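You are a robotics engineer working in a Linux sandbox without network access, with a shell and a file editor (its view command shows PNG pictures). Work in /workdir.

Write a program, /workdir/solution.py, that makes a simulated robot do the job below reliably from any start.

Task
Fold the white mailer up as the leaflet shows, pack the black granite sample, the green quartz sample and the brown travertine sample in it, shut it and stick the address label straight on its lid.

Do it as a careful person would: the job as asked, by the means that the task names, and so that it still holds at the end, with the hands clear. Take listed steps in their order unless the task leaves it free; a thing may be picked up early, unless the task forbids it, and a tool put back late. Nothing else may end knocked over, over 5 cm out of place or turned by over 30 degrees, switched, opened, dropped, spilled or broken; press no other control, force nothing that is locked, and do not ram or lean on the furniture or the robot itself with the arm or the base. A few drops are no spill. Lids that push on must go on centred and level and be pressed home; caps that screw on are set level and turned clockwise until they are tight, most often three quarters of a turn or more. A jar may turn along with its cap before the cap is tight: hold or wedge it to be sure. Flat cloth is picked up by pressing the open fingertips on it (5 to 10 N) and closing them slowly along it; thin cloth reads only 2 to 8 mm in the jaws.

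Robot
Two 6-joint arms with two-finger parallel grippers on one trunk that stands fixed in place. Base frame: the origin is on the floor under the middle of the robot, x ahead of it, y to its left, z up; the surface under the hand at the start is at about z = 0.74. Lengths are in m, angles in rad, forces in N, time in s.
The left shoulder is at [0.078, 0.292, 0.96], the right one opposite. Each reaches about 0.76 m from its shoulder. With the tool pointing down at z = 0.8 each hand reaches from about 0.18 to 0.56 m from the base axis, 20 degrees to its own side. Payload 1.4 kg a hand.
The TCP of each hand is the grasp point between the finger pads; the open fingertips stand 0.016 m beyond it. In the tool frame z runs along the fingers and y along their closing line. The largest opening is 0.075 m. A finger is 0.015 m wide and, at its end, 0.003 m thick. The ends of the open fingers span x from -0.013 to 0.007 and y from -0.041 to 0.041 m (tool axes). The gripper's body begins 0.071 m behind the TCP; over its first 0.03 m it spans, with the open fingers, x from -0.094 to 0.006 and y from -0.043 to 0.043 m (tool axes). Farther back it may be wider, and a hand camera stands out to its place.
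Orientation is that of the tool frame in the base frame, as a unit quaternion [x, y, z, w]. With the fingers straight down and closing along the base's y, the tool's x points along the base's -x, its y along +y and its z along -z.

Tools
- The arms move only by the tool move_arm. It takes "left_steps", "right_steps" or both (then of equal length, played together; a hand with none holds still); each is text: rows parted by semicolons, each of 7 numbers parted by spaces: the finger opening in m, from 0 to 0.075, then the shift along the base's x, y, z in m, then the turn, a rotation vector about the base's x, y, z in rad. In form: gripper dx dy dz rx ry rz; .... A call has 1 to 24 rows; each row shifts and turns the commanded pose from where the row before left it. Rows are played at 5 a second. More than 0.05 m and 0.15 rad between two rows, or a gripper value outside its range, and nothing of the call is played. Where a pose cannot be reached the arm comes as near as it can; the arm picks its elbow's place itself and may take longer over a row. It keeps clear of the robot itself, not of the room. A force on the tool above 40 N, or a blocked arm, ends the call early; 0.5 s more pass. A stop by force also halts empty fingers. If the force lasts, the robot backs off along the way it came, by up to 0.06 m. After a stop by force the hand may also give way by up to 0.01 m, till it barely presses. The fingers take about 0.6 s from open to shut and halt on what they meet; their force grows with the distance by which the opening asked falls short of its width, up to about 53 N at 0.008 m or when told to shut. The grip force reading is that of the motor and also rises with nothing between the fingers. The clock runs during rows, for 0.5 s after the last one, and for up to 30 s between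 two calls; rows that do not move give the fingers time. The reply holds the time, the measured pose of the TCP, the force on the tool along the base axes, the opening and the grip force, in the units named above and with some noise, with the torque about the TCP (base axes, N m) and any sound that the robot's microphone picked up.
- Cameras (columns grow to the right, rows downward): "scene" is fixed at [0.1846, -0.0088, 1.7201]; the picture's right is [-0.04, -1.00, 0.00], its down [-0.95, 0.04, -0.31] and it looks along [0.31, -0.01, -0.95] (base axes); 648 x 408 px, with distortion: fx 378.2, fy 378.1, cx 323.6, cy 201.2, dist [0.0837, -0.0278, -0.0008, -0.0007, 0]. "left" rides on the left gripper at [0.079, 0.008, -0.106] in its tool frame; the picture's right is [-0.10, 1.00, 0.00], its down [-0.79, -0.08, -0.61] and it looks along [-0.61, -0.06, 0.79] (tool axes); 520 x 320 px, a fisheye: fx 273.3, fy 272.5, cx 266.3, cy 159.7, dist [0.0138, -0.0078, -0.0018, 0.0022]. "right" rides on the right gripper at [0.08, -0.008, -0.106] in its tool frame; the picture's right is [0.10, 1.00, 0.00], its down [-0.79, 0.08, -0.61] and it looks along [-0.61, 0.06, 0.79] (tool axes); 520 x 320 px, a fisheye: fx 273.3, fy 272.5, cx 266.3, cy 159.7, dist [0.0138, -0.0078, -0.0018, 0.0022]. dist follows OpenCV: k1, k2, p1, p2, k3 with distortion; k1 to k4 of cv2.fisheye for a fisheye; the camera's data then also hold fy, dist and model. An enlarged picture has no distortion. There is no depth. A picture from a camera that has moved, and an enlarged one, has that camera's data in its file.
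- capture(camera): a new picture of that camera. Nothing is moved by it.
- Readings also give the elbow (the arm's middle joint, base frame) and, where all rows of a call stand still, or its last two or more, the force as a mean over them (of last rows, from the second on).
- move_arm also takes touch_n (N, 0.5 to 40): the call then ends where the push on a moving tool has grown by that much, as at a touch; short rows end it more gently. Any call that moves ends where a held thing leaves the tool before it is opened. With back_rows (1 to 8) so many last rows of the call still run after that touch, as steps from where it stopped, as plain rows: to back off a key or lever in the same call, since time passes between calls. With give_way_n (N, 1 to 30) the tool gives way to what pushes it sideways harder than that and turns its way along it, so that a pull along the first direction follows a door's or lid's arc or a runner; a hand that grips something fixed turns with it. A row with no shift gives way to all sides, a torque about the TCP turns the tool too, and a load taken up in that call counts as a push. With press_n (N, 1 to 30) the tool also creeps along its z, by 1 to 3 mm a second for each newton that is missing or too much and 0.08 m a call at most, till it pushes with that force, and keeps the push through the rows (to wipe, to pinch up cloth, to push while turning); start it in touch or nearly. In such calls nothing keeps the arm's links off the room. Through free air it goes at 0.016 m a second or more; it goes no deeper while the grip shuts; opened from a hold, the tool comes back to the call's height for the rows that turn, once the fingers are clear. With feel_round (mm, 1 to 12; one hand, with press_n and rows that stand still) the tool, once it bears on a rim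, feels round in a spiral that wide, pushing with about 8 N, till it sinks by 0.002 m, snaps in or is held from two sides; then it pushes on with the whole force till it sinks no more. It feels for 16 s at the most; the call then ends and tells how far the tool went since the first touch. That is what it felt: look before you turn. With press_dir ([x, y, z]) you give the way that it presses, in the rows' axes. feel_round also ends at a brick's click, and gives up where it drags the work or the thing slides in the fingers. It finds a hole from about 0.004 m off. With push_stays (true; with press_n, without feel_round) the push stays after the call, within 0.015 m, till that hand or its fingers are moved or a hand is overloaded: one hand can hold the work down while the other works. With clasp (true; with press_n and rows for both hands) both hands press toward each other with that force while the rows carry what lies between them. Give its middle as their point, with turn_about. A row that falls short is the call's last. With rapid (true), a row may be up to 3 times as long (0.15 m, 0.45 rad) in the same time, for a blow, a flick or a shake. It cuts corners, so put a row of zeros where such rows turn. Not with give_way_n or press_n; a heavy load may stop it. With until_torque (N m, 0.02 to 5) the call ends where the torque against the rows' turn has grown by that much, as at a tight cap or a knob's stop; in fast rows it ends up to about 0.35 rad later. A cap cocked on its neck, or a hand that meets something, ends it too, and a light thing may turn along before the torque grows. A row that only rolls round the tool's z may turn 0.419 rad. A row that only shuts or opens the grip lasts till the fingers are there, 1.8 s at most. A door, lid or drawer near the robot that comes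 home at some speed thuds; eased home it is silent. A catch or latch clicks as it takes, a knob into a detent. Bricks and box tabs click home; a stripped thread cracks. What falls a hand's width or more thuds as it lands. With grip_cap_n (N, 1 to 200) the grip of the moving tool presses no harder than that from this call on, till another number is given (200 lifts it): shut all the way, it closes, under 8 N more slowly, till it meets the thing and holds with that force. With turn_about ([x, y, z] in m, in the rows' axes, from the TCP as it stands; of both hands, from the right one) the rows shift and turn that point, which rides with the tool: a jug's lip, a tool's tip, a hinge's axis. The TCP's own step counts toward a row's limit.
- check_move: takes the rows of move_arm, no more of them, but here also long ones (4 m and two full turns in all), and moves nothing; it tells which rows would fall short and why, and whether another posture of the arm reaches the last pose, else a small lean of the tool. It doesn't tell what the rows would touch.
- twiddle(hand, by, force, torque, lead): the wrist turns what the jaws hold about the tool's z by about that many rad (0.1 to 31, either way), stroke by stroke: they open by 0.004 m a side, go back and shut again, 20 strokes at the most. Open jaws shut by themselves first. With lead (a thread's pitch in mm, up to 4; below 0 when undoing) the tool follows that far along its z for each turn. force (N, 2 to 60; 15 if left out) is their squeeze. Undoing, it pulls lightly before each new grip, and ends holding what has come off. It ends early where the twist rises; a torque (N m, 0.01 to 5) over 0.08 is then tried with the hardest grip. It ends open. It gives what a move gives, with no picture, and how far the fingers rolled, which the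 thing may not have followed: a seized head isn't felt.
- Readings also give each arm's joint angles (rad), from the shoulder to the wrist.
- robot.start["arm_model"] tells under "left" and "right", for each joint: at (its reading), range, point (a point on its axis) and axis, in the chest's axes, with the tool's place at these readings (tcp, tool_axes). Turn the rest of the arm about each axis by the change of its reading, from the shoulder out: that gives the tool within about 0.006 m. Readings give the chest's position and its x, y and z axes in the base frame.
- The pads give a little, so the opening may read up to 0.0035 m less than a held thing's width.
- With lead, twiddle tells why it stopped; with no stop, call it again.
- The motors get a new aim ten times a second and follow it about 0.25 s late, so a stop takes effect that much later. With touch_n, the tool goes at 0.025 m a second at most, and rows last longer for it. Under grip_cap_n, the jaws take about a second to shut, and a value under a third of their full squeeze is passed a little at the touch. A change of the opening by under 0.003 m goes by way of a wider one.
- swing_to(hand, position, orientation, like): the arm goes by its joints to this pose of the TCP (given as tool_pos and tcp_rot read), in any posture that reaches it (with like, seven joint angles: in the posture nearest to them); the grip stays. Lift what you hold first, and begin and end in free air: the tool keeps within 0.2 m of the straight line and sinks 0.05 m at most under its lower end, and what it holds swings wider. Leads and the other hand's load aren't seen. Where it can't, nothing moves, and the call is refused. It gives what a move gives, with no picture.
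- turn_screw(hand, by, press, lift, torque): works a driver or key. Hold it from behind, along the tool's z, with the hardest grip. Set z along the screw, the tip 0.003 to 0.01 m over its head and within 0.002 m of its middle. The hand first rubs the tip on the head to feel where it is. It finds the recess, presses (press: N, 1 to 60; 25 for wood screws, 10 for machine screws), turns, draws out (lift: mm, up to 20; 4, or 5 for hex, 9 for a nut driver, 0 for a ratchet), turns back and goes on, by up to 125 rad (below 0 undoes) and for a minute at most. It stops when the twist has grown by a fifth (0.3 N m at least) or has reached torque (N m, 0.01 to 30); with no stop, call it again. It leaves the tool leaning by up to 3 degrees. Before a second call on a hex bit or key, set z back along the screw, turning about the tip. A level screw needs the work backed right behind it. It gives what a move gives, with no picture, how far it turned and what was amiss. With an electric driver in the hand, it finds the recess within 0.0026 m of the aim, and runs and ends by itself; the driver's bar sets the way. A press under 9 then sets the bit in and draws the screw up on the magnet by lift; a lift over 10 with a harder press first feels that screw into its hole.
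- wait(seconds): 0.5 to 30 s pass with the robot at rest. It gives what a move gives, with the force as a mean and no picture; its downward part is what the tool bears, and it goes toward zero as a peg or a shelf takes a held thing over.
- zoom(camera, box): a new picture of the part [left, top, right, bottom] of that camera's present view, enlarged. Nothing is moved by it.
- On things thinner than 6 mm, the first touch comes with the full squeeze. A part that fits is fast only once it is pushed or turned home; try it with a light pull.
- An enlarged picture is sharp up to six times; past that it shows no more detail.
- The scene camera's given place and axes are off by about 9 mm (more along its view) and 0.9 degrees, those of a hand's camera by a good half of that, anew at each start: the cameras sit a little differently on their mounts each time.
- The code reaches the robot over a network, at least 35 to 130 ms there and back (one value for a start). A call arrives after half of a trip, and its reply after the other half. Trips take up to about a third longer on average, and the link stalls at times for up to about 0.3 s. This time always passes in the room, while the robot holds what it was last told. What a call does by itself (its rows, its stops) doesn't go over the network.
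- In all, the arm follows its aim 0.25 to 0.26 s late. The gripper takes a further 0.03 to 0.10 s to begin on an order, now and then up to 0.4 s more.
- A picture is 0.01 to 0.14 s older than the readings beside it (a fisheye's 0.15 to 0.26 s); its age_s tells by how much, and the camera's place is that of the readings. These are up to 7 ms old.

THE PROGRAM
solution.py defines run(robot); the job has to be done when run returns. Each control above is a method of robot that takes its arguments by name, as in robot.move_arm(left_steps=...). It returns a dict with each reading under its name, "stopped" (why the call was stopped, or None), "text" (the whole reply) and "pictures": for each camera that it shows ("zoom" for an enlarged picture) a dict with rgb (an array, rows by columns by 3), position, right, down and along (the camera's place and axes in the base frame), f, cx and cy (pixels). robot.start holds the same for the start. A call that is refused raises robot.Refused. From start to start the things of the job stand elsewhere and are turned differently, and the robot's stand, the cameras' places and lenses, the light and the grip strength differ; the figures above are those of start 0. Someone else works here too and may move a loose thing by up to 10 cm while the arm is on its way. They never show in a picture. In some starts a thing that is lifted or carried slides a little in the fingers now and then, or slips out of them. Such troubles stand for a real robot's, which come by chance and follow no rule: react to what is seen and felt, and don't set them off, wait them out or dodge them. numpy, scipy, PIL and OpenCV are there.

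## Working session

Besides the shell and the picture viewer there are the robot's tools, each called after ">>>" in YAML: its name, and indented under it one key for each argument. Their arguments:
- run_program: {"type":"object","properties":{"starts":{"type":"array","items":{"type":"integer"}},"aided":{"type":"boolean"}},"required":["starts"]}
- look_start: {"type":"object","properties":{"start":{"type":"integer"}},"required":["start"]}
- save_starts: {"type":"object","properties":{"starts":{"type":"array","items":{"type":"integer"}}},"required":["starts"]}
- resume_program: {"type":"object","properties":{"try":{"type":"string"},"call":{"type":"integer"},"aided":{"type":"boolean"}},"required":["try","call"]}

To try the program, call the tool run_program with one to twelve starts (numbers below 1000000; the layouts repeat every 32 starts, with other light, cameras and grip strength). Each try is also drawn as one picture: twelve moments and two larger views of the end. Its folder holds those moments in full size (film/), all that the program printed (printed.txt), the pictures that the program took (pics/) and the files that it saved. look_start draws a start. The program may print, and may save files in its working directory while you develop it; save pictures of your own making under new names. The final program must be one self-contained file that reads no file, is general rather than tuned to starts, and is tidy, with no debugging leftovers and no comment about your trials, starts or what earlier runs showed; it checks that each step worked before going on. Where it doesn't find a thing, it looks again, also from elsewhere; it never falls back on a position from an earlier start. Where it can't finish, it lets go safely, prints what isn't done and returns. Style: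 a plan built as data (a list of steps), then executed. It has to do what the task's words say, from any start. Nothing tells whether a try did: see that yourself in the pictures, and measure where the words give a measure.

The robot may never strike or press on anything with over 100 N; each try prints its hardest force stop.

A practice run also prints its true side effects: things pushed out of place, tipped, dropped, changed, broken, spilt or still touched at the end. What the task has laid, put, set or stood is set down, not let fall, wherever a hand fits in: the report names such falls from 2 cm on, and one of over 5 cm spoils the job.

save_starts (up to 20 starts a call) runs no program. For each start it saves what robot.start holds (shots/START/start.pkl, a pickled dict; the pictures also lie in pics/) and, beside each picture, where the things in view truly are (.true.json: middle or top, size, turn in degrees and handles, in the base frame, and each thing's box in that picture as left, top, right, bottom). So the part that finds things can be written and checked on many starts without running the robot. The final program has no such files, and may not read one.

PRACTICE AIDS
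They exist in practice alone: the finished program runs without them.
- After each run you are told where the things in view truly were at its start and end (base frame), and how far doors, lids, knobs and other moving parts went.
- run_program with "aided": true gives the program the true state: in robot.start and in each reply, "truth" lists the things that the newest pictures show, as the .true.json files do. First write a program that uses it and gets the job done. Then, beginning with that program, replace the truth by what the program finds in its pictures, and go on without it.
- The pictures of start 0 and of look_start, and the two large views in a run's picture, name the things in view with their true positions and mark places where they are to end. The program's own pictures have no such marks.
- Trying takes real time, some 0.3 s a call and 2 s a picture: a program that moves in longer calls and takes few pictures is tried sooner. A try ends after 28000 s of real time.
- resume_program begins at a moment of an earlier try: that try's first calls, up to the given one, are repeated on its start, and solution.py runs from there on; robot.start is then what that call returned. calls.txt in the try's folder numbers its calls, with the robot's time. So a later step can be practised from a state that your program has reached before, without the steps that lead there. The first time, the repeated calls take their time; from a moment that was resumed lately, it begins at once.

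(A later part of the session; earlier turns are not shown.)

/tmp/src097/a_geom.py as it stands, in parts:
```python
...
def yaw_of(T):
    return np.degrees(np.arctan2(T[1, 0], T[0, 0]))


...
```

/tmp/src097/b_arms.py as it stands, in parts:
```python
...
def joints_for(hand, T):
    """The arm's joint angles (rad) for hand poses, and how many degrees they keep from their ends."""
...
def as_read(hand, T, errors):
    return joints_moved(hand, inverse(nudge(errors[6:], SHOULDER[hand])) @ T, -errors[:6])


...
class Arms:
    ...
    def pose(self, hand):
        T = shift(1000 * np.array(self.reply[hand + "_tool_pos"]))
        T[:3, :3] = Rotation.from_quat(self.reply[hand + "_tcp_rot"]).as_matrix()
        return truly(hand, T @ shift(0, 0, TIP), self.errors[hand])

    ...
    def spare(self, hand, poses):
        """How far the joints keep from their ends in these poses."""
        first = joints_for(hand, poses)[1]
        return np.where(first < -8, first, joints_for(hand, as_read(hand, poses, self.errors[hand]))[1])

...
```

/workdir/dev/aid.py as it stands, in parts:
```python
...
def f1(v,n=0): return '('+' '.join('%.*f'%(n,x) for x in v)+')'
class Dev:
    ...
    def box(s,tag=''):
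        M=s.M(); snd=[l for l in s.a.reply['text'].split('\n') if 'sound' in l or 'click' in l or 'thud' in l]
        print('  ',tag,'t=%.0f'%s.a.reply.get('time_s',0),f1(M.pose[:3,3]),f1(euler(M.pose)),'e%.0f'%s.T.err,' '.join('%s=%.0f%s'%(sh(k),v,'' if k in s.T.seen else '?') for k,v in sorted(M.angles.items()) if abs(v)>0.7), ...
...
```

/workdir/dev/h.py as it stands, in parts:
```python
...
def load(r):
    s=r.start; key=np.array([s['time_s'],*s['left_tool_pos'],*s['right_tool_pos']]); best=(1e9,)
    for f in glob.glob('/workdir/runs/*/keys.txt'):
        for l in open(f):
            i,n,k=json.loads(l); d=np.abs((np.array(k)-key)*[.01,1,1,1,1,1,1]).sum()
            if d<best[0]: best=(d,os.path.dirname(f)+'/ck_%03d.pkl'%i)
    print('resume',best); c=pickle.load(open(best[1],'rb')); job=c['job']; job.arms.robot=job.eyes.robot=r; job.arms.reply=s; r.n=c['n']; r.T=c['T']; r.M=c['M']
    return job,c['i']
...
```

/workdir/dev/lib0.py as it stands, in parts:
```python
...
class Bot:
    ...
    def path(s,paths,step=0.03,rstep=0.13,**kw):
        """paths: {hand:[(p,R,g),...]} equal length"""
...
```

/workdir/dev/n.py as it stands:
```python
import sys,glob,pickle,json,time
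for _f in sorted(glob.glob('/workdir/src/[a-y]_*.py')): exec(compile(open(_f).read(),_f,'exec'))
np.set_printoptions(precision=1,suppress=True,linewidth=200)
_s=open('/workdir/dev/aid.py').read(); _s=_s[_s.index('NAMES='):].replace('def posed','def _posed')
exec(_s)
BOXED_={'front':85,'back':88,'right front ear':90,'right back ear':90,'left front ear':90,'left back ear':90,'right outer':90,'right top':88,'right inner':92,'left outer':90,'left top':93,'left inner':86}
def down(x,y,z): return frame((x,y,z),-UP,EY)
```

```bash
cd /workdir; cat dev/bx.py | head -30; grep -n "== 51" runs/097_start105/log.txt; python3 dev/bx.py 097 105 280 351 | cut -c1-200
```

```text
"""bx.py run start from to : compact trace with hand positions in the true box frame"""
import sys,re,numpy as np
run,st,a,b=sys.argv[1:5]; B=None; last=''; pend=[]
def nums(s): return [float(x) for x in s.split()]
for l in open(f'/workdir/runs/{run}_start{st}/log.txt'):
    m=re.match(r'\[(\d+) (\d+)s\] (.*)',l)
    if not m: continue
    n=int(m[1]); t=m[3]; show=int(a)<=n<=int(b)
    h=re.match(r'\s+([LR]) \((.*?)\) d \((.*?)\) F \((.*?)\) g(.*)',t); T=re.match(r'\s+T\s+\((.*?)\) \((.*?)\) ?(.*)',t)
    if h: pend.append(h); continue
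    if T:
        p=np.array(nums(T[1])); e=nums(T[2]); y=np.radians(e[0]); Rm=np.array([[np.cos(y),np.sin(y),0],[-np.sin(y),np.cos(y),0],[0,0,1]]); f=lambda v:' '.join('%d'%round(x) for x in v)
        s=' '.join('%s(%s) d(%s) F(%s) g%s'%(h[1],f(Rm@(np.array(nums(h[2]))-[p[0],p[1],741.5])),f(np.r_[Rm@nums(h[3])[:3],np.linalg.norm(nums(h[3])[3:])]),f(Rm@nums(h[4])),h[5].replace('.0','')) for h in pend); pend=[]
        cur=dict(x.rstrip('?').split('=') for x in T[3].split()); cur['P']=T[1]+' '+T[2]
        if show:
            ch=[k+'='+v for k,v in cur.items() if not last or (k=='P' and np.abs(np.array(nums(v))-nums(last['P'])).max()>1.5) or (k!='P' and abs(float(v)-float(last.get(k,0)))>1.5)]
            print(n,s,'|',*ch); last={**cur,**({k:last[k] for k in cur if k in last and k+'='+cur[k] not in ch} if last else {})}
    elif show and not t.startswith('ck'): print(n,re.sub(r'\) [a-zA-Z=0-9 -]+\| err',') err',t)[:150])
336:[249 435s] == 51 lock_side right cpu37 wall923
488:[351 562s] == 51 lock_side right cpu54 wall1378
500:[364 580s] == 51 lock_side right cpu58 wall1422
281 look r 0.34  (388 75 -86) err (2 13 0) LO:-11 LBE:+6 LFE:+11 RBE:+5 6.2s
282 R(69 53 112) d(0 0 -1 0) F(4 -4 0) g32 | front=91 back=68 flap=2 LO=12 LBE=83 LFE=79 RO=43 RT=3 RBE=80 RFE=87 P=387 75 759 -86 -0 -12
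286 look r 0.37  (387 75 -86) err (2 12 0) LO:-12 LBE:+5 LFE:+11 RBE:+6 1.1s
287 R(70 55 114) d(0 1 1 0) F(3 -4 1) g32 |
288 R(68 51 54) d(0 0 1 0) F(0 0 0) g32 |
289 R(75 50 50) d(11 -4 -3 3) F(2 -1 0) g2 | back=61 LO=6 RBE=84 P=388 77 756 -90 6 -6
290 L(-74 16 24) d(1 1 3 0) F(1 1 10) g36 | front=88 RFE=84
291 R(75 41 46) d(13 0 -1 3) F(0 4 0) g2 | front=90 back=78 LFE=77 P=385 75 755 -91 7 -4
294 look  0.53  (385 76 -92) err (5 11 1) front:-3 back:+8 LO:-5 LFE:+14 RO:+5 RBE:+5 0.8s
295 L(-77 17 24) d(-1 0 0 0) F(-5 -2 11) g2.4 | front=92 LBE=92 LFE=94 RBE=86 RFE=88 P=386 75 755 -91 9 -3
296 R(69 37 46) d(4 -2 -1 1) F(-1 1 -1) g22.1 | LO=4 P=386 76 753 -90 9 -3
297 R(67 3 140) d(0 0 -1 0) F(1 0 -2) g22.1 | RBE=80
301 look r 0.40  (386 76 -91) err (3 7 0) front:-7 back:+9 RO:+6? RBE:+6 1.2s
302 R(282 -30 110) d(-1 -1 3 1) F(0 2 -1) g74.8 |
306 look r 0.41  (386 76 -91) err (1 3 -1) front:-7 back:+7 LI:-5 RO:+7? RBE:+9? 1.2s
307 R(288 -36 108) d(1 -1 -1 0) F(0 1 0) g74.8 |
308 R(255 -10 52) d(0 -2 0 0) F(1 -2 1) g74.8 |
309 R(256 -7 50) d(0 0 -1 0) F(1 -2 0) g74.8 |
310 R(55 0 70) d(1 6 4 1) F(2 0 4) g74.8 | LFE=92 RO=90 RT=51 RI=47 RBE=92 RFE=90
311 R(54 1 56) d(-4 7 4 1) F(3 -1 2) g74.8 | RI=63
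312 R(57 0 40) d(-3 6 1 1) F(-3 3 0) g58.5 | RI=83
313 R(61 -1 34) d(-3 5 2 1) F(-2 2 1) g44.2 | RI=97 RBE=90
314 R(68 -1 28) d(-2 4 1 1) F(3 -1 2) g32 | RI=110
315 R(72 -1 26) d(1 5 1 1) F(-1 -1 2) g23.5 | RT=49 RI=118
316 R(73 5 22) d(0 0 -2 1) F(0 -3 2) g24.1 | RT=45 RI=121
323 R(77 4 26) d(-1 0 0 0) F(1 -1 -1) g15 | LO=2 RT=50 RI=123
323 R(77 4 26) d(-1 0 0 0) F(1 -1 -1) g15 |
323 R(77 4 26) d(-1 0 0 0) F(1 -1 -1) g15 |
323 R(77 4 26) d(-1 0 0 0) F(1 -1 -1) g15 |
323 R(77 4 26) d(-1 0 0 0) F(1 -1 -1) g15 |
323 R(77 4 26) d(-1 0 0 0) F(1 -1 -1) g15 |
323 R(77 4 26) d(-1 0 0 0) F(1 -1 -1) g15 |
324 R(80 5 24) d(2 0 -1 1) F(0 -1 0) g8.2 | RT=56
325 R(79 4 24) d(1 0 -1 1) F(0 0 0) g10.2 | P=387 77 753 -90 9 -1
326 R(80 5 20) d(0 0 0 0) F(-2 1 1) g9.9 | P=387 82 750 -90 9 0
327 R(79 5 14) d(-2 1 -6 0) F(2 -3 20) g14.3 | RT=52
328 R(77 6 14) d(-2 0 0 1) F(3 -5 20) g20.1 | RI=120
329 R(81 5 12) d(1 0 -1 1) F(5 -5 19) g8.2 | RT=56 RI=124 P=388 84 750 -90 8 0
330 R(79 6 14) d(0 1 0 0) F(-2 -1 19) g13.3 | RT=53 RI=122
331 R(79 6 14) d(0 1 0 0) F(0 -1 20) g13.3 |
332 R(78 4 14) d(-1 0 0 1) F(2 -3 17) g16.7 | RI=120
333 R(81 5 14) d(1 1 0 1) F(4 -4 18) g8.5 | RT=56 RI=123
334 R(81 5 14) d(1 1 0 1) F(3 -4 17) g8.5 |
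335 R(81 5 14) d(1 1 0 1) F(0 -3 20) g8.5 | P=389 84 750 -89 10 0
336 R(79 5 14) d(-2 0 0 1) F(3 -4 20) g14.3 | RI=119
337 R(81 4 14) d(0 1 0 0) F(1 -3 21) g8.5 | RT=58 RI=122
338 R(81 5 14) d(0 1 0 0) F(0 -2 21) g8.5 |
339 R(81 5 14) d(0 1 0 1) F(-1 -2 19) g8.5 |
340 R(78 5 14) d(-3 0 0 1) F(1 -4 17) g15.6 | RT=55 RI=118
340 TROUBLE the right side has not clicked home lock_side:361
340 L(-75 17 26) d(-9 2 1 3) F(0 1 1) g2 R(78 5 14) d(-3 0 0 1) F(1 -4 17) g15.6 |
342 R(72 -14 82) d(5 -5 -13 1) F(1 1 -4) g16 | LO=2 RT=41 RI=113 P=391 73 758 -90 11 -3
343 L(-88 19 28) d(-6 -1 -1 2) F(-1 -1 0) g16 | LO=5 LBE=83 LFE=80 RI=111 P=383 70 751 -93 0 -6
344 L(-88 0 100) d(-7 -2 -3 2) F(0 0 -1) g16 | front=82
345 R(18 102 182) d(1 0 3 1) F(0 -3 -1) g16 | RO=88 RT=39 RI=106 P=197 -379 893 -117 -78 -37
346 L(-774 -290 178) d(-2 -3 0 0) F(2 -2 -2) g16 | P=199 -380 888 -116 -75 -37
351 look  0.38 FAILED (199 -380 -80) err (188 459 -3) front:+3 back:+5 LI:-5? LBE:+8 LFE:+11 RT:+31 2.3s
351 == 50 raise_side right cpu54 wall1378
351 == 51 lock_side right cpu54 wall1378
```

View /workdir/runs/097_start105/film.png

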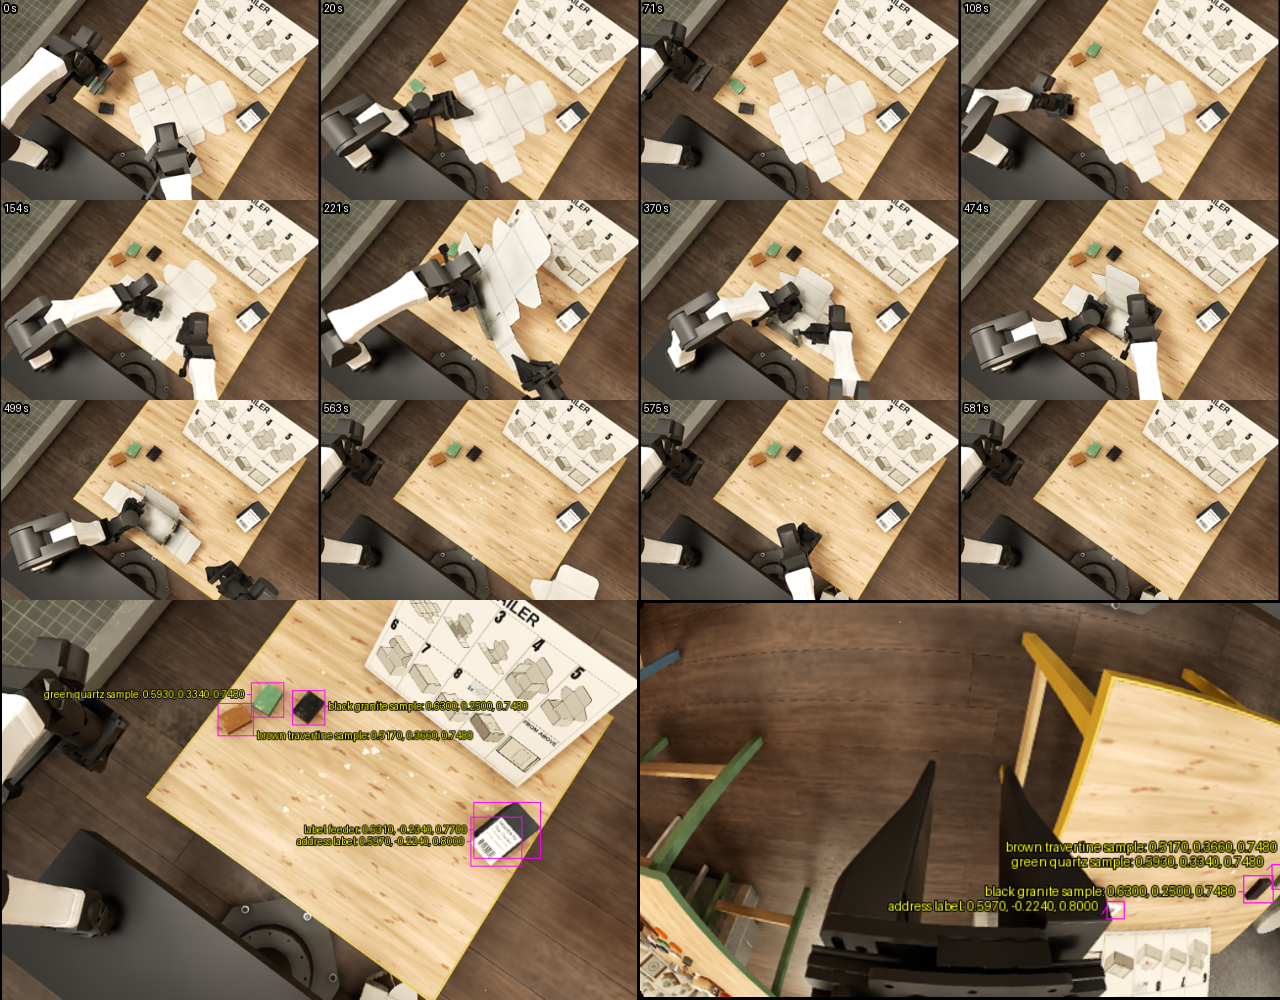

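```bash
cd /workdir; python3 dev/bx.py 097 105 236 282 | cut -c1-200; python3 dev/bx.py 097 108 150 400 | grep -A22 "== 51" | cut -c1-200
```

```text
236 R(226 -17 62) d(-1 0 -1 0) F(0 1 0) g60.2 | front=71 back=64 flap=2 LBE=83 LFE=81 RBE=79 RFE=79 P=389 79 742 -89 0 0
237 R(227 -18 16) d(0 0 1 0) F(1 -1 2) g60.2 |
238 R(227 -18 16) d(0 0 1 0) F(0 0 0) g60.2 |
239 R(227 -18 0) d(0 0 0 0) F(0 0 2) g60.2 |
240 R(206 -18 26) d(15 0 -1 3) F(4 0 0) g60.5 | RO=3 RT=8 RI=8
241 R(206 0 24) d(18 3 0 4) F(6 2 2) g60.5 | RT=10 RI=10
242 R(194 1 48) d(9 -1 -6 3) F(4 0 1) g60.5 | RT=14 RI=14
243 R(45 -13 120) d(6 1 -2 1) F(4 -2 -1) g60.2 | RO=90 RT=8 RI=5 RBE=90 RFE=90
245 R(159 -12 96) d(1 2 -1 0) F(0 2 -1) g60.2 | RO=48 RT=3 RBE=79 RFE=79
246 R(202 -29 136) d(1 1 -3 0) F(-1 1 -2) g60.2 |
248 look r 0.76  (390 79 -89) err (1 -3 -0)  1.7s
249 == 51 lock_side right cpu37 wall923
250 L(-12 -2 92) d(1 0 -8 1) F(0 -1 -1) g0 |
251 L(-85 0 92) d(-2 1 1 0) F(1 2 0) g36 |
253 look l 0.76  (390 79 -89) err (1 -3 -0)  0.4s
254 L(-82 -2 92) d(0 0 0 0) F(0 1 0) g36 |
255 L(-82 -2 32) d(1 0 2 0) F(0 1 2) g36 |
256 L(-82 -2 30) d(1 0 0 0) F(-1 0 2) g36 |
257 L(-83 1 20) d(0 0 0 0) F(1 1 0) g36 | front=75
258 L(-83 15 22) d(-2 11 2 3) F(-4 -1 10) g36.4 | front=86 LFE=84
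259 R(85 53 114) d(0 -1 0 0) F(4 -4 -1) g32.3 | LFE=86
261 look r 0.84  (390 78 -89) err (1 -2 -0)  0.4s
262 R(86 54 114) d(1 1 0 0) F(2 -2 0) g32.3 |
263 R(86 52 54) d(1 1 1 0) F(0 -1 1) g32.3 | RO=44 RFE=83
264 R(79 54 54) d(1 1 0 1) F(2 -2 1) g2 | RBE=90 P=390 76 742 -89 0 0
265 L(-82 19 24) d(3 6 1 1) F(-3 2 11) g36 |
266 R(79 32 48) d(0 2 1 1) F(0 1 2) g2 | back=86
267 look  0.84  (390 76 -89) err (2 -3 -0)  0.2s
268 L(-78 25 22) d(5 -1 -1 1) F(2 2 10) g2 | LBE=88 RBE=93 RFE=86 P=388 73 742 -86 0 0
269 R(77 30 48) d(0 1 0 0) F(-1 1 0) g22.1 | RBE=82
270 R(75 -8 140) d(-1 0 -3 0) F(0 0 -2) g22.1 | front=90
272 look r 0.65  (388 73 -86) err (1 -3 -0)  0.6s
273 L(-76 22 22) d(6 -2 -2 1) F(0 1 10) g36 | back=70 LO=12 LBE=83 LFE=80 P=388 75 759 -86 0 -12
274 L(-75 25 22) d(6 0 -1 1) F(1 -2 14) g36 | P=388 75 757 -86 0 -11
275 R(89 51 118) d(1 1 3 0) F(2 -3 0) g32 | RBE=80 P=388 75 759 -86 0 -12
281 look r 0.34  (388 75 -86) err (2 13 0) LO:-11 LBE:+6 LFE:+11 RBE:+5 6.2s
282 R(69 53 112) d(0 0 -1 0) F(4 -4 0) g32 | back=68
223 == 51 lock_side right cpu36 wall857
224 L(-19 -6 86) d(0 0 -13 0) F(-1 -1 -2) g0 |
225 L(-89 -7 92) d(-1 -1 2 1) F(2 2 -2) g35.9 |
227 look l 0.75  (397 -62 -96) err (-3 2 -0)  0.4s
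228 L(-88 -6 92) d(0 0 0 0) F(-1 1 0) g35.9 |
229 L(-87 -6 32) d(1 1 0 0) F(0 -1 0) g35.9 |
230 L(-88 -6 30) d(0 0 0 0) F(1 0 0) g35.9 |
231 L(-88 -4 20) d(0 0 0 0) F(-1 0 0) g35.9 | front=74
232 L(-86 10 22) d(-1 9 1 3) F(-5 -1 10) g36.3 | front=83 LFE=85
233 R(79 48 114) d(0 -1 0 0) F(0 1 1) g32.1 | front=85
235 look r 0.79  (397 -63 -96) err (-3 3 0)  0.3s
236 R(78 49 112) d(-1 0 0 0) F(1 0 2) g32.1 |
237 R(79 50 56) d(-1 2 2 0) F(2 -4 1) g32.1 |
238 R(76 51 54) d(1 1 1 0) F(1 -2 1) g2.1 | RO=47 RBE=90
239 L(-86 16 22) d(2 4 0 1) F(-4 0 12) g36.3 | LFE=87 RFE=84
240 R(77 27 50) d(1 2 3 0) F(0 1 3) g2.1 |
241 look  0.81  (397 -63 -95) err (-3 2 -0) front:+2? back:+24? 0.2s
242 L(-81 18 22) d(5 -3 -1 1) F(-1 1 11) g2.1 | back=87 LBE=88 RBE=92 P=395 -64 742 -93 0 0
243 R(76 27 50) d(0 2 3 0) F(0 0 1) g22.1 | RBE=83
244 R(74 -11 140) d(0 1 -1 0) F(1 1 -2) g22.1 | front=89
246 look r 0.70  (395 -64 -93) err (-3 3 -0)  0.3s
247 R(289 -31 112) d(1 3 3 0) F(1 2 0) g75 |
249 look r 0.60  (396 -64 -93) err (-3 3 -0)  0.4s
```

```bash
cd /workdir; python3 dev/bx.py 097 110 296 372 | cut -c1-170 | uniq; python3 dev/bx.py 097 108 150 400 | grep -A24 "== 62" | cut -c1-170 | uniq
```

```text
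296 L(-74 44 18) d(-9 -4 5 4) F(0 1 2) g34 | front=86 back=86 flap=2 LBE=78 LFE=80 RO=90 RT=91 RI=90 RBE=90 RFE=90 P=379 -43 742 -86 0 0
297 L(-77 6 114) d(-8 -6 3 4) F(-2 0 -1) g34 |
298 == 60 spread_ears left cpu48 wall1060
299 L(-109 -6 104) d(-2 1 2 1) F(0 -1 0) g28.1 |
303 look l 0.49  (380 -43 -87) err (-7 1 -0) LBE:+8 LFE:+8 1.1s
304 L(-111 -7 100) d(1 0 0 1) F(0 0 2) g28.1 |
305 L(-50 -6 38) d(-5 0 -2 1) F(-3 0 2) g68.8 | LBE=146 LFE=156
307 L(-101 -8 38) d(2 0 -2 0) F(1 2 0) g37 | LBE=87 LFE=93 P=381 -43 742 -87 0 0
309 L(-101 -10 108) d(1 -2 -2 0) F(-1 0 -3) g37 |
310 == 61 raise_side left cpu50 wall1233
311 L(-226 -27 62) d(0 1 1 1) F(-1 -5 1) g60 |
313 look l 0.62  (381 -43 -87) err (-7 -2 0)  0.4s
314 L(-223 -25 64) d(0 1 -1 0) F(0 -2 0) g60 |
315 L(-222 -26 16) d(0 0 -1 0) F(0 -4 1) g60 |
316 L(-223 -26 16) d(0 0 0 0) F(1 2 -1) g60 |
317 L(-223 -27 2) d(0 0 0 0) F(0 0 2) g60 |
318 L(-203 -28 26) d(-15 -1 0 4) F(-4 0 -1) g60.5 | LO=4 LT=7 LI=7
319 L(-203 -8 24) d(-18 1 0 5) F(-6 -1 2) g60.5 | LT=12 LI=12 P=381 -45 742 -87 0 0
320 L(-189 -11 50) d(-5 0 -5 2) F(-3 -1 2) g60.3 | LO=8 LT=10 LI=10 P=383 -46 742 -88 0 0
321 L(-58 -21 126) d(-1 2 -1 0) F(0 2 0) g60 | LT=6 LI=5
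323 L(-154 -21 98) d(1 2 0 0) F(0 -1 1) g60 | LO=44
324 L(-196 -36 138) d(0 2 -1 0) F(1 0 -2) g60 |
326 look l 0.75  (382 -45 -87) err (-8 -3 -1)  1.8s
327 == 62 lock_side left cpu53 wall1344
328 L(-288 -34 108) d(1 2 1 0) F(1 -3 0) g75 |
330 look l 0.66  (382 -45 -87) err (-8 -3 -1)  0.4s
331 L(-288 -35 106) d(-1 0 0 0) F(-1 2 -1) g75 |
332 L(-254 -13 52) d(1 -3 2 0) F(0 -2 1) g75 |
333 L(-256 -10 50) d(0 0 0 0) F(0 -2 1) g75 |
334 L(-57 -10 66) d(-3 3 0 1) F(0 0 3) g75 | LO=90 LT=77 LI=12 LBE=90
335 L(-58 -9 50) d(0 4 0 1) F(-3 -2 2) g75 | LT=94 LI=14
336 L(-56 -8 38) d(5 5 1 1) F(-1 -1 2) g58.4 | LI=30 LFE=89
337 L(-59 -8 34) d(4 4 3 3) F(-1 -1 2) g43.7 | LI=44
338 L(-66 -8 26) d(3 5 2 2) F(2 1 2) g31.7 | LI=60
339 L(-70 -8 26) d(1 4 3 2) F(-2 -2 2) g27.6 | LI=67
340 L(-70 -6 24) d(0 0 0 0) F(-1 -2 1) g24.4 | LI=69
341 L(-70 -7 24) d(0 0 0 0) F(-2 -1 5) g20.9 | LT=88 LI=78
342 L(-70 -7 24) d(0 0 0 0) F(-3 -2 6) g19.8 | LT=84 LI=83
342 TROUBLE the left hand has missed the side lock_side:350 grip:295
342 L(-70 -7 24) d(0 0 0 0) F(-3 -2 6) g19.8 R(82 -6 10) d(0 1 2 0) F(2 0 4) g8.5 |
344 L(-71 -8 26) d(0 1 1 0) F(-1 -2 1) g34 | LT=73 LI=88
345 L(-72 -17 104) d(-1 1 -3 1) F(-2 0 -1) g34 | LT=55 LI=54 LBE=87
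346 R(78 -5 12) d(-1 0 0 0) F(-1 0 3) g22.5 | LO=50 P=382 -47 745 -87 -0 2
347 R(77 -18 90) d(-1 1 -2 0) F(1 -1 0) g22.5 | P=382 -48 742 -87 0 0
348 L(-493 -74 178) d(0 2 -1 0) F(-2 3 0) g34 |
349 R(386 -124 180) d(0 -2 1 0) F(1 2 0) g22.5 |
350 look  0.63  (382 -48 -87) err (-7 -3 -0) front:+4 2.2s
350 == 60 spread_ears left cpu57 wall1431
350 == 61 raise_side left cpu57 wall1431
350 == 62 lock_side left cpu57 wall1431
351 R(82 -40 88) d(0 0 0 0) F(0 1 0) g26.5 |
355 look r 0.47  (382 -48 -87) err (-7 -3 -0) front:+4 1.2s
356 R(83 -42 88) d(1 -1 -2 0) F(0 1 -2) g26.5 |
357 R(84 -3 24) d(1 -1 -2 0) F(2 -2 2) g26.5 |
358 R(82 -2 24) d(0 -1 -1 0) F(0 -1 1) g11.5 |
359 R(83 -1 10) d(0 0 0 0) F(0 -1 3) g11.5 |
360 R(83 -2 8) d(0 0 -3 0) F(3 -10 30) g11.7 |
361 R(82 -2 8) d(-1 1 1 0) F(4 -8 24) g8.5 |
362 L(-290 -38 108) d(-1 0 0 0) F(-2 1 0) g74.7 |
364 look l 0.57  (383 -48 -87) err (-7 -3 -0) front:+5 0.4s
365 L(-287 -39 108) d(1 -1 0 0) F(-1 3 0) g74.7 |
366 L(-253 -14 54) d(1 -2 1 0) F(0 -2 1) g74.7 |
367 L(-254 -11 52) d(1 1 0 0) F(0 -2 1) g74.7 |
368 L(-61 -13 72) d(-8 -1 6 2) F(-10 -8 31) g74.7 | LO=47 LT=99 LI=15
369 L(-71 -12 70) d(0 0 0 0) F(-1 -1 5) g75 | LO=37 LT=91 LI=28 LBE=82 LFE=79 P=384 -47 742 -87 0 0
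369 TROUBLE stopped in row 4 (left hand): the force on the tool passed its limit at 40 N (the readings are from after the  lock_side:345 roll_side:336 go:
369 L(-71 -12 70) d(0 0 0 0) F(-1 -1 5) g75 R(82 -2 10) d(-2 2 2 1) F(1 0 4) g8.5 |
371 L(-76 -42 134) d(7 0 -3 2) F(0 0 -1) g74.7 | LI=39
372 R(80 -1 10) d(-1 1 0 0) F(-1 -1 7) g22.5 | P=384 -48 746 -87 0 3
296 == 62 lock_side left cpu43 wall1100
297 L(-289 -39 108) d(2 -1 -1 0) F(0 2 -1) g75 |
299 look l 0.60  (402 -63 -93) err (-3 2 0) LT:+5? 0.5s
300 L(-291 -38 110) d(-1 0 -1 0) F(0 0 -1) g75 |
301 L(-260 -8 54) d(0 -2 -1 0) F(-1 -1 2) g75 |
302 L(-261 -6 56) d(-1 1 1 0) F(0 0 0) g75 |
303 L(-61 -5 68) d(-2 3 1 0) F(-2 -1 3) g75 | LO=90 LT=76 LI=11
304 L(-62 -5 54) d(1 3 2 1) F(-2 -3 2) g75 | LT=95
305 L(-61 -4 42) d(4 4 2 1) F(-2 -2 3) g59.4 | LT=98 LI=26 LFE=92
306 L(-66 -4 36) d(4 4 3 2) F(-3 -2 1) g43.9 | LI=42
307 L(-71 -3 30) d(4 4 4 2) F(1 2 0) g32.5 | LI=54
308 L(-74 -5 28) d(2 3 3 1) F(0 1 4) g23.9 | LI=65 LFE=90
309 L(-76 1 28) d(1 0 2 1) F(-1 -2 2) g23.7 | LT=82 LI=83
312 L(-81 0 28) d(1 1 2 1) F(-1 0 1) g14.1 | LT=69 LI=108 P=404 -64 742 -93 0 0
312 L(-81 0 28) d(1 1 2 1) F(-1 0 1) g14.1 |
313 L(-81 1 28) d(1 1 2 1) F(1 1 3) g8.4 | LI=110
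314 L(-81 1 28) d(1 1 2 1) F(1 0 2) g9 |
315     heard: click, click
315 L(-83 3 26) d(0 0 0 0) F(0 -1 0) g9.2 | LT=81 LI=99
316 L(-82 3 8) d(0 3 -17 1) F(-3 -6 21) g9.5 | LT=91 LI=90
317 L(-82 3 8) d(0 0 0 0) F(-3 -4 20) g8.6 |
318 R(76 3 12) d(1 2 1 1) F(1 0 0) g34.4 |
319 R(79 -22 118) d(3 2 0 1) F(0 1 -2) g34.4 |
320 == 70 pack_stone black granite sample cpu44 wall1278
```

```bash
cd /workdir/dev; cat > /tmp/q.py <<'EOF'
import sys; sys.path.insert(0,'/workdir/dev')
from n import *
job=pickle.load(open('/workdir/runs/097_start110/ck_062.pkl','rb'))['job']; a=job.arms
print(f1(a.errors[L],1), f1(job.box.pose[:3,3]), {k:f1([*p[:2,3],yaw_of(p)]) for k,p in job.places.items()})
for n,T in [('over',ROLL_OVER[-1]),*[('down',x) for x in ROLL_DOWN],('seat',SIDE_SEAT)]:
    P=job.on(L,T); print(n,f1(P[:3,3]),a.spare(L,P).round(1),f1(np.degrees(joints_for(L,as_read(L,P,a.errors[L]))[0])))
EOF
python3 /tmp/q.py; sed -n '335,345p' ../runs/097_start110/calls.txt; head -c 600 ../runs/097_start110/printed.txt; grep -n "reach\|short" ../runs/097_start110/log.txt | head
```

```text
(-0.4 0.3 0.5 -0.4 0.3 1.0 -5.2 -3.1 -1.8 0.4 -0.7 -0.1) (374 -48 742) {'start': '(459 -49 -113)', 'twist': '(20 40 0)', 'topple': '(355 -15 -8)', 'sides': '(375 -45 -90)'}
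over (367 9 809) 55.8 (-39 23 119 7 1 -47)
down (367 13 793) 60.2 (-42 26 115 13 8 -46)
down (366 15 781) 65.2 (-44 31 110 18 14 -46)
down (366 19 774) 65.4 (-45 33 106 23 17 -46)
down (366 24 768) 67.2 (-45 34 108 21 17 -46)
down (366 26 766) 66.7 (-44 34 108 20 17 -45)
seat (377 32 767) 61.1 (-45 32 114 11 22 -44)
335 586.8 s move_arm
336 588.6 s move_arm
337 589.8 s move_arm
338 591.3 s move_arm
339 592.6 s move_arm
340 594.2 s move_arm
341 595.0 s move_arm
342 596.1 s move_arm
343 596.2 s capture
344 598.0 s move_arm
345 599.8 s move_arm
```

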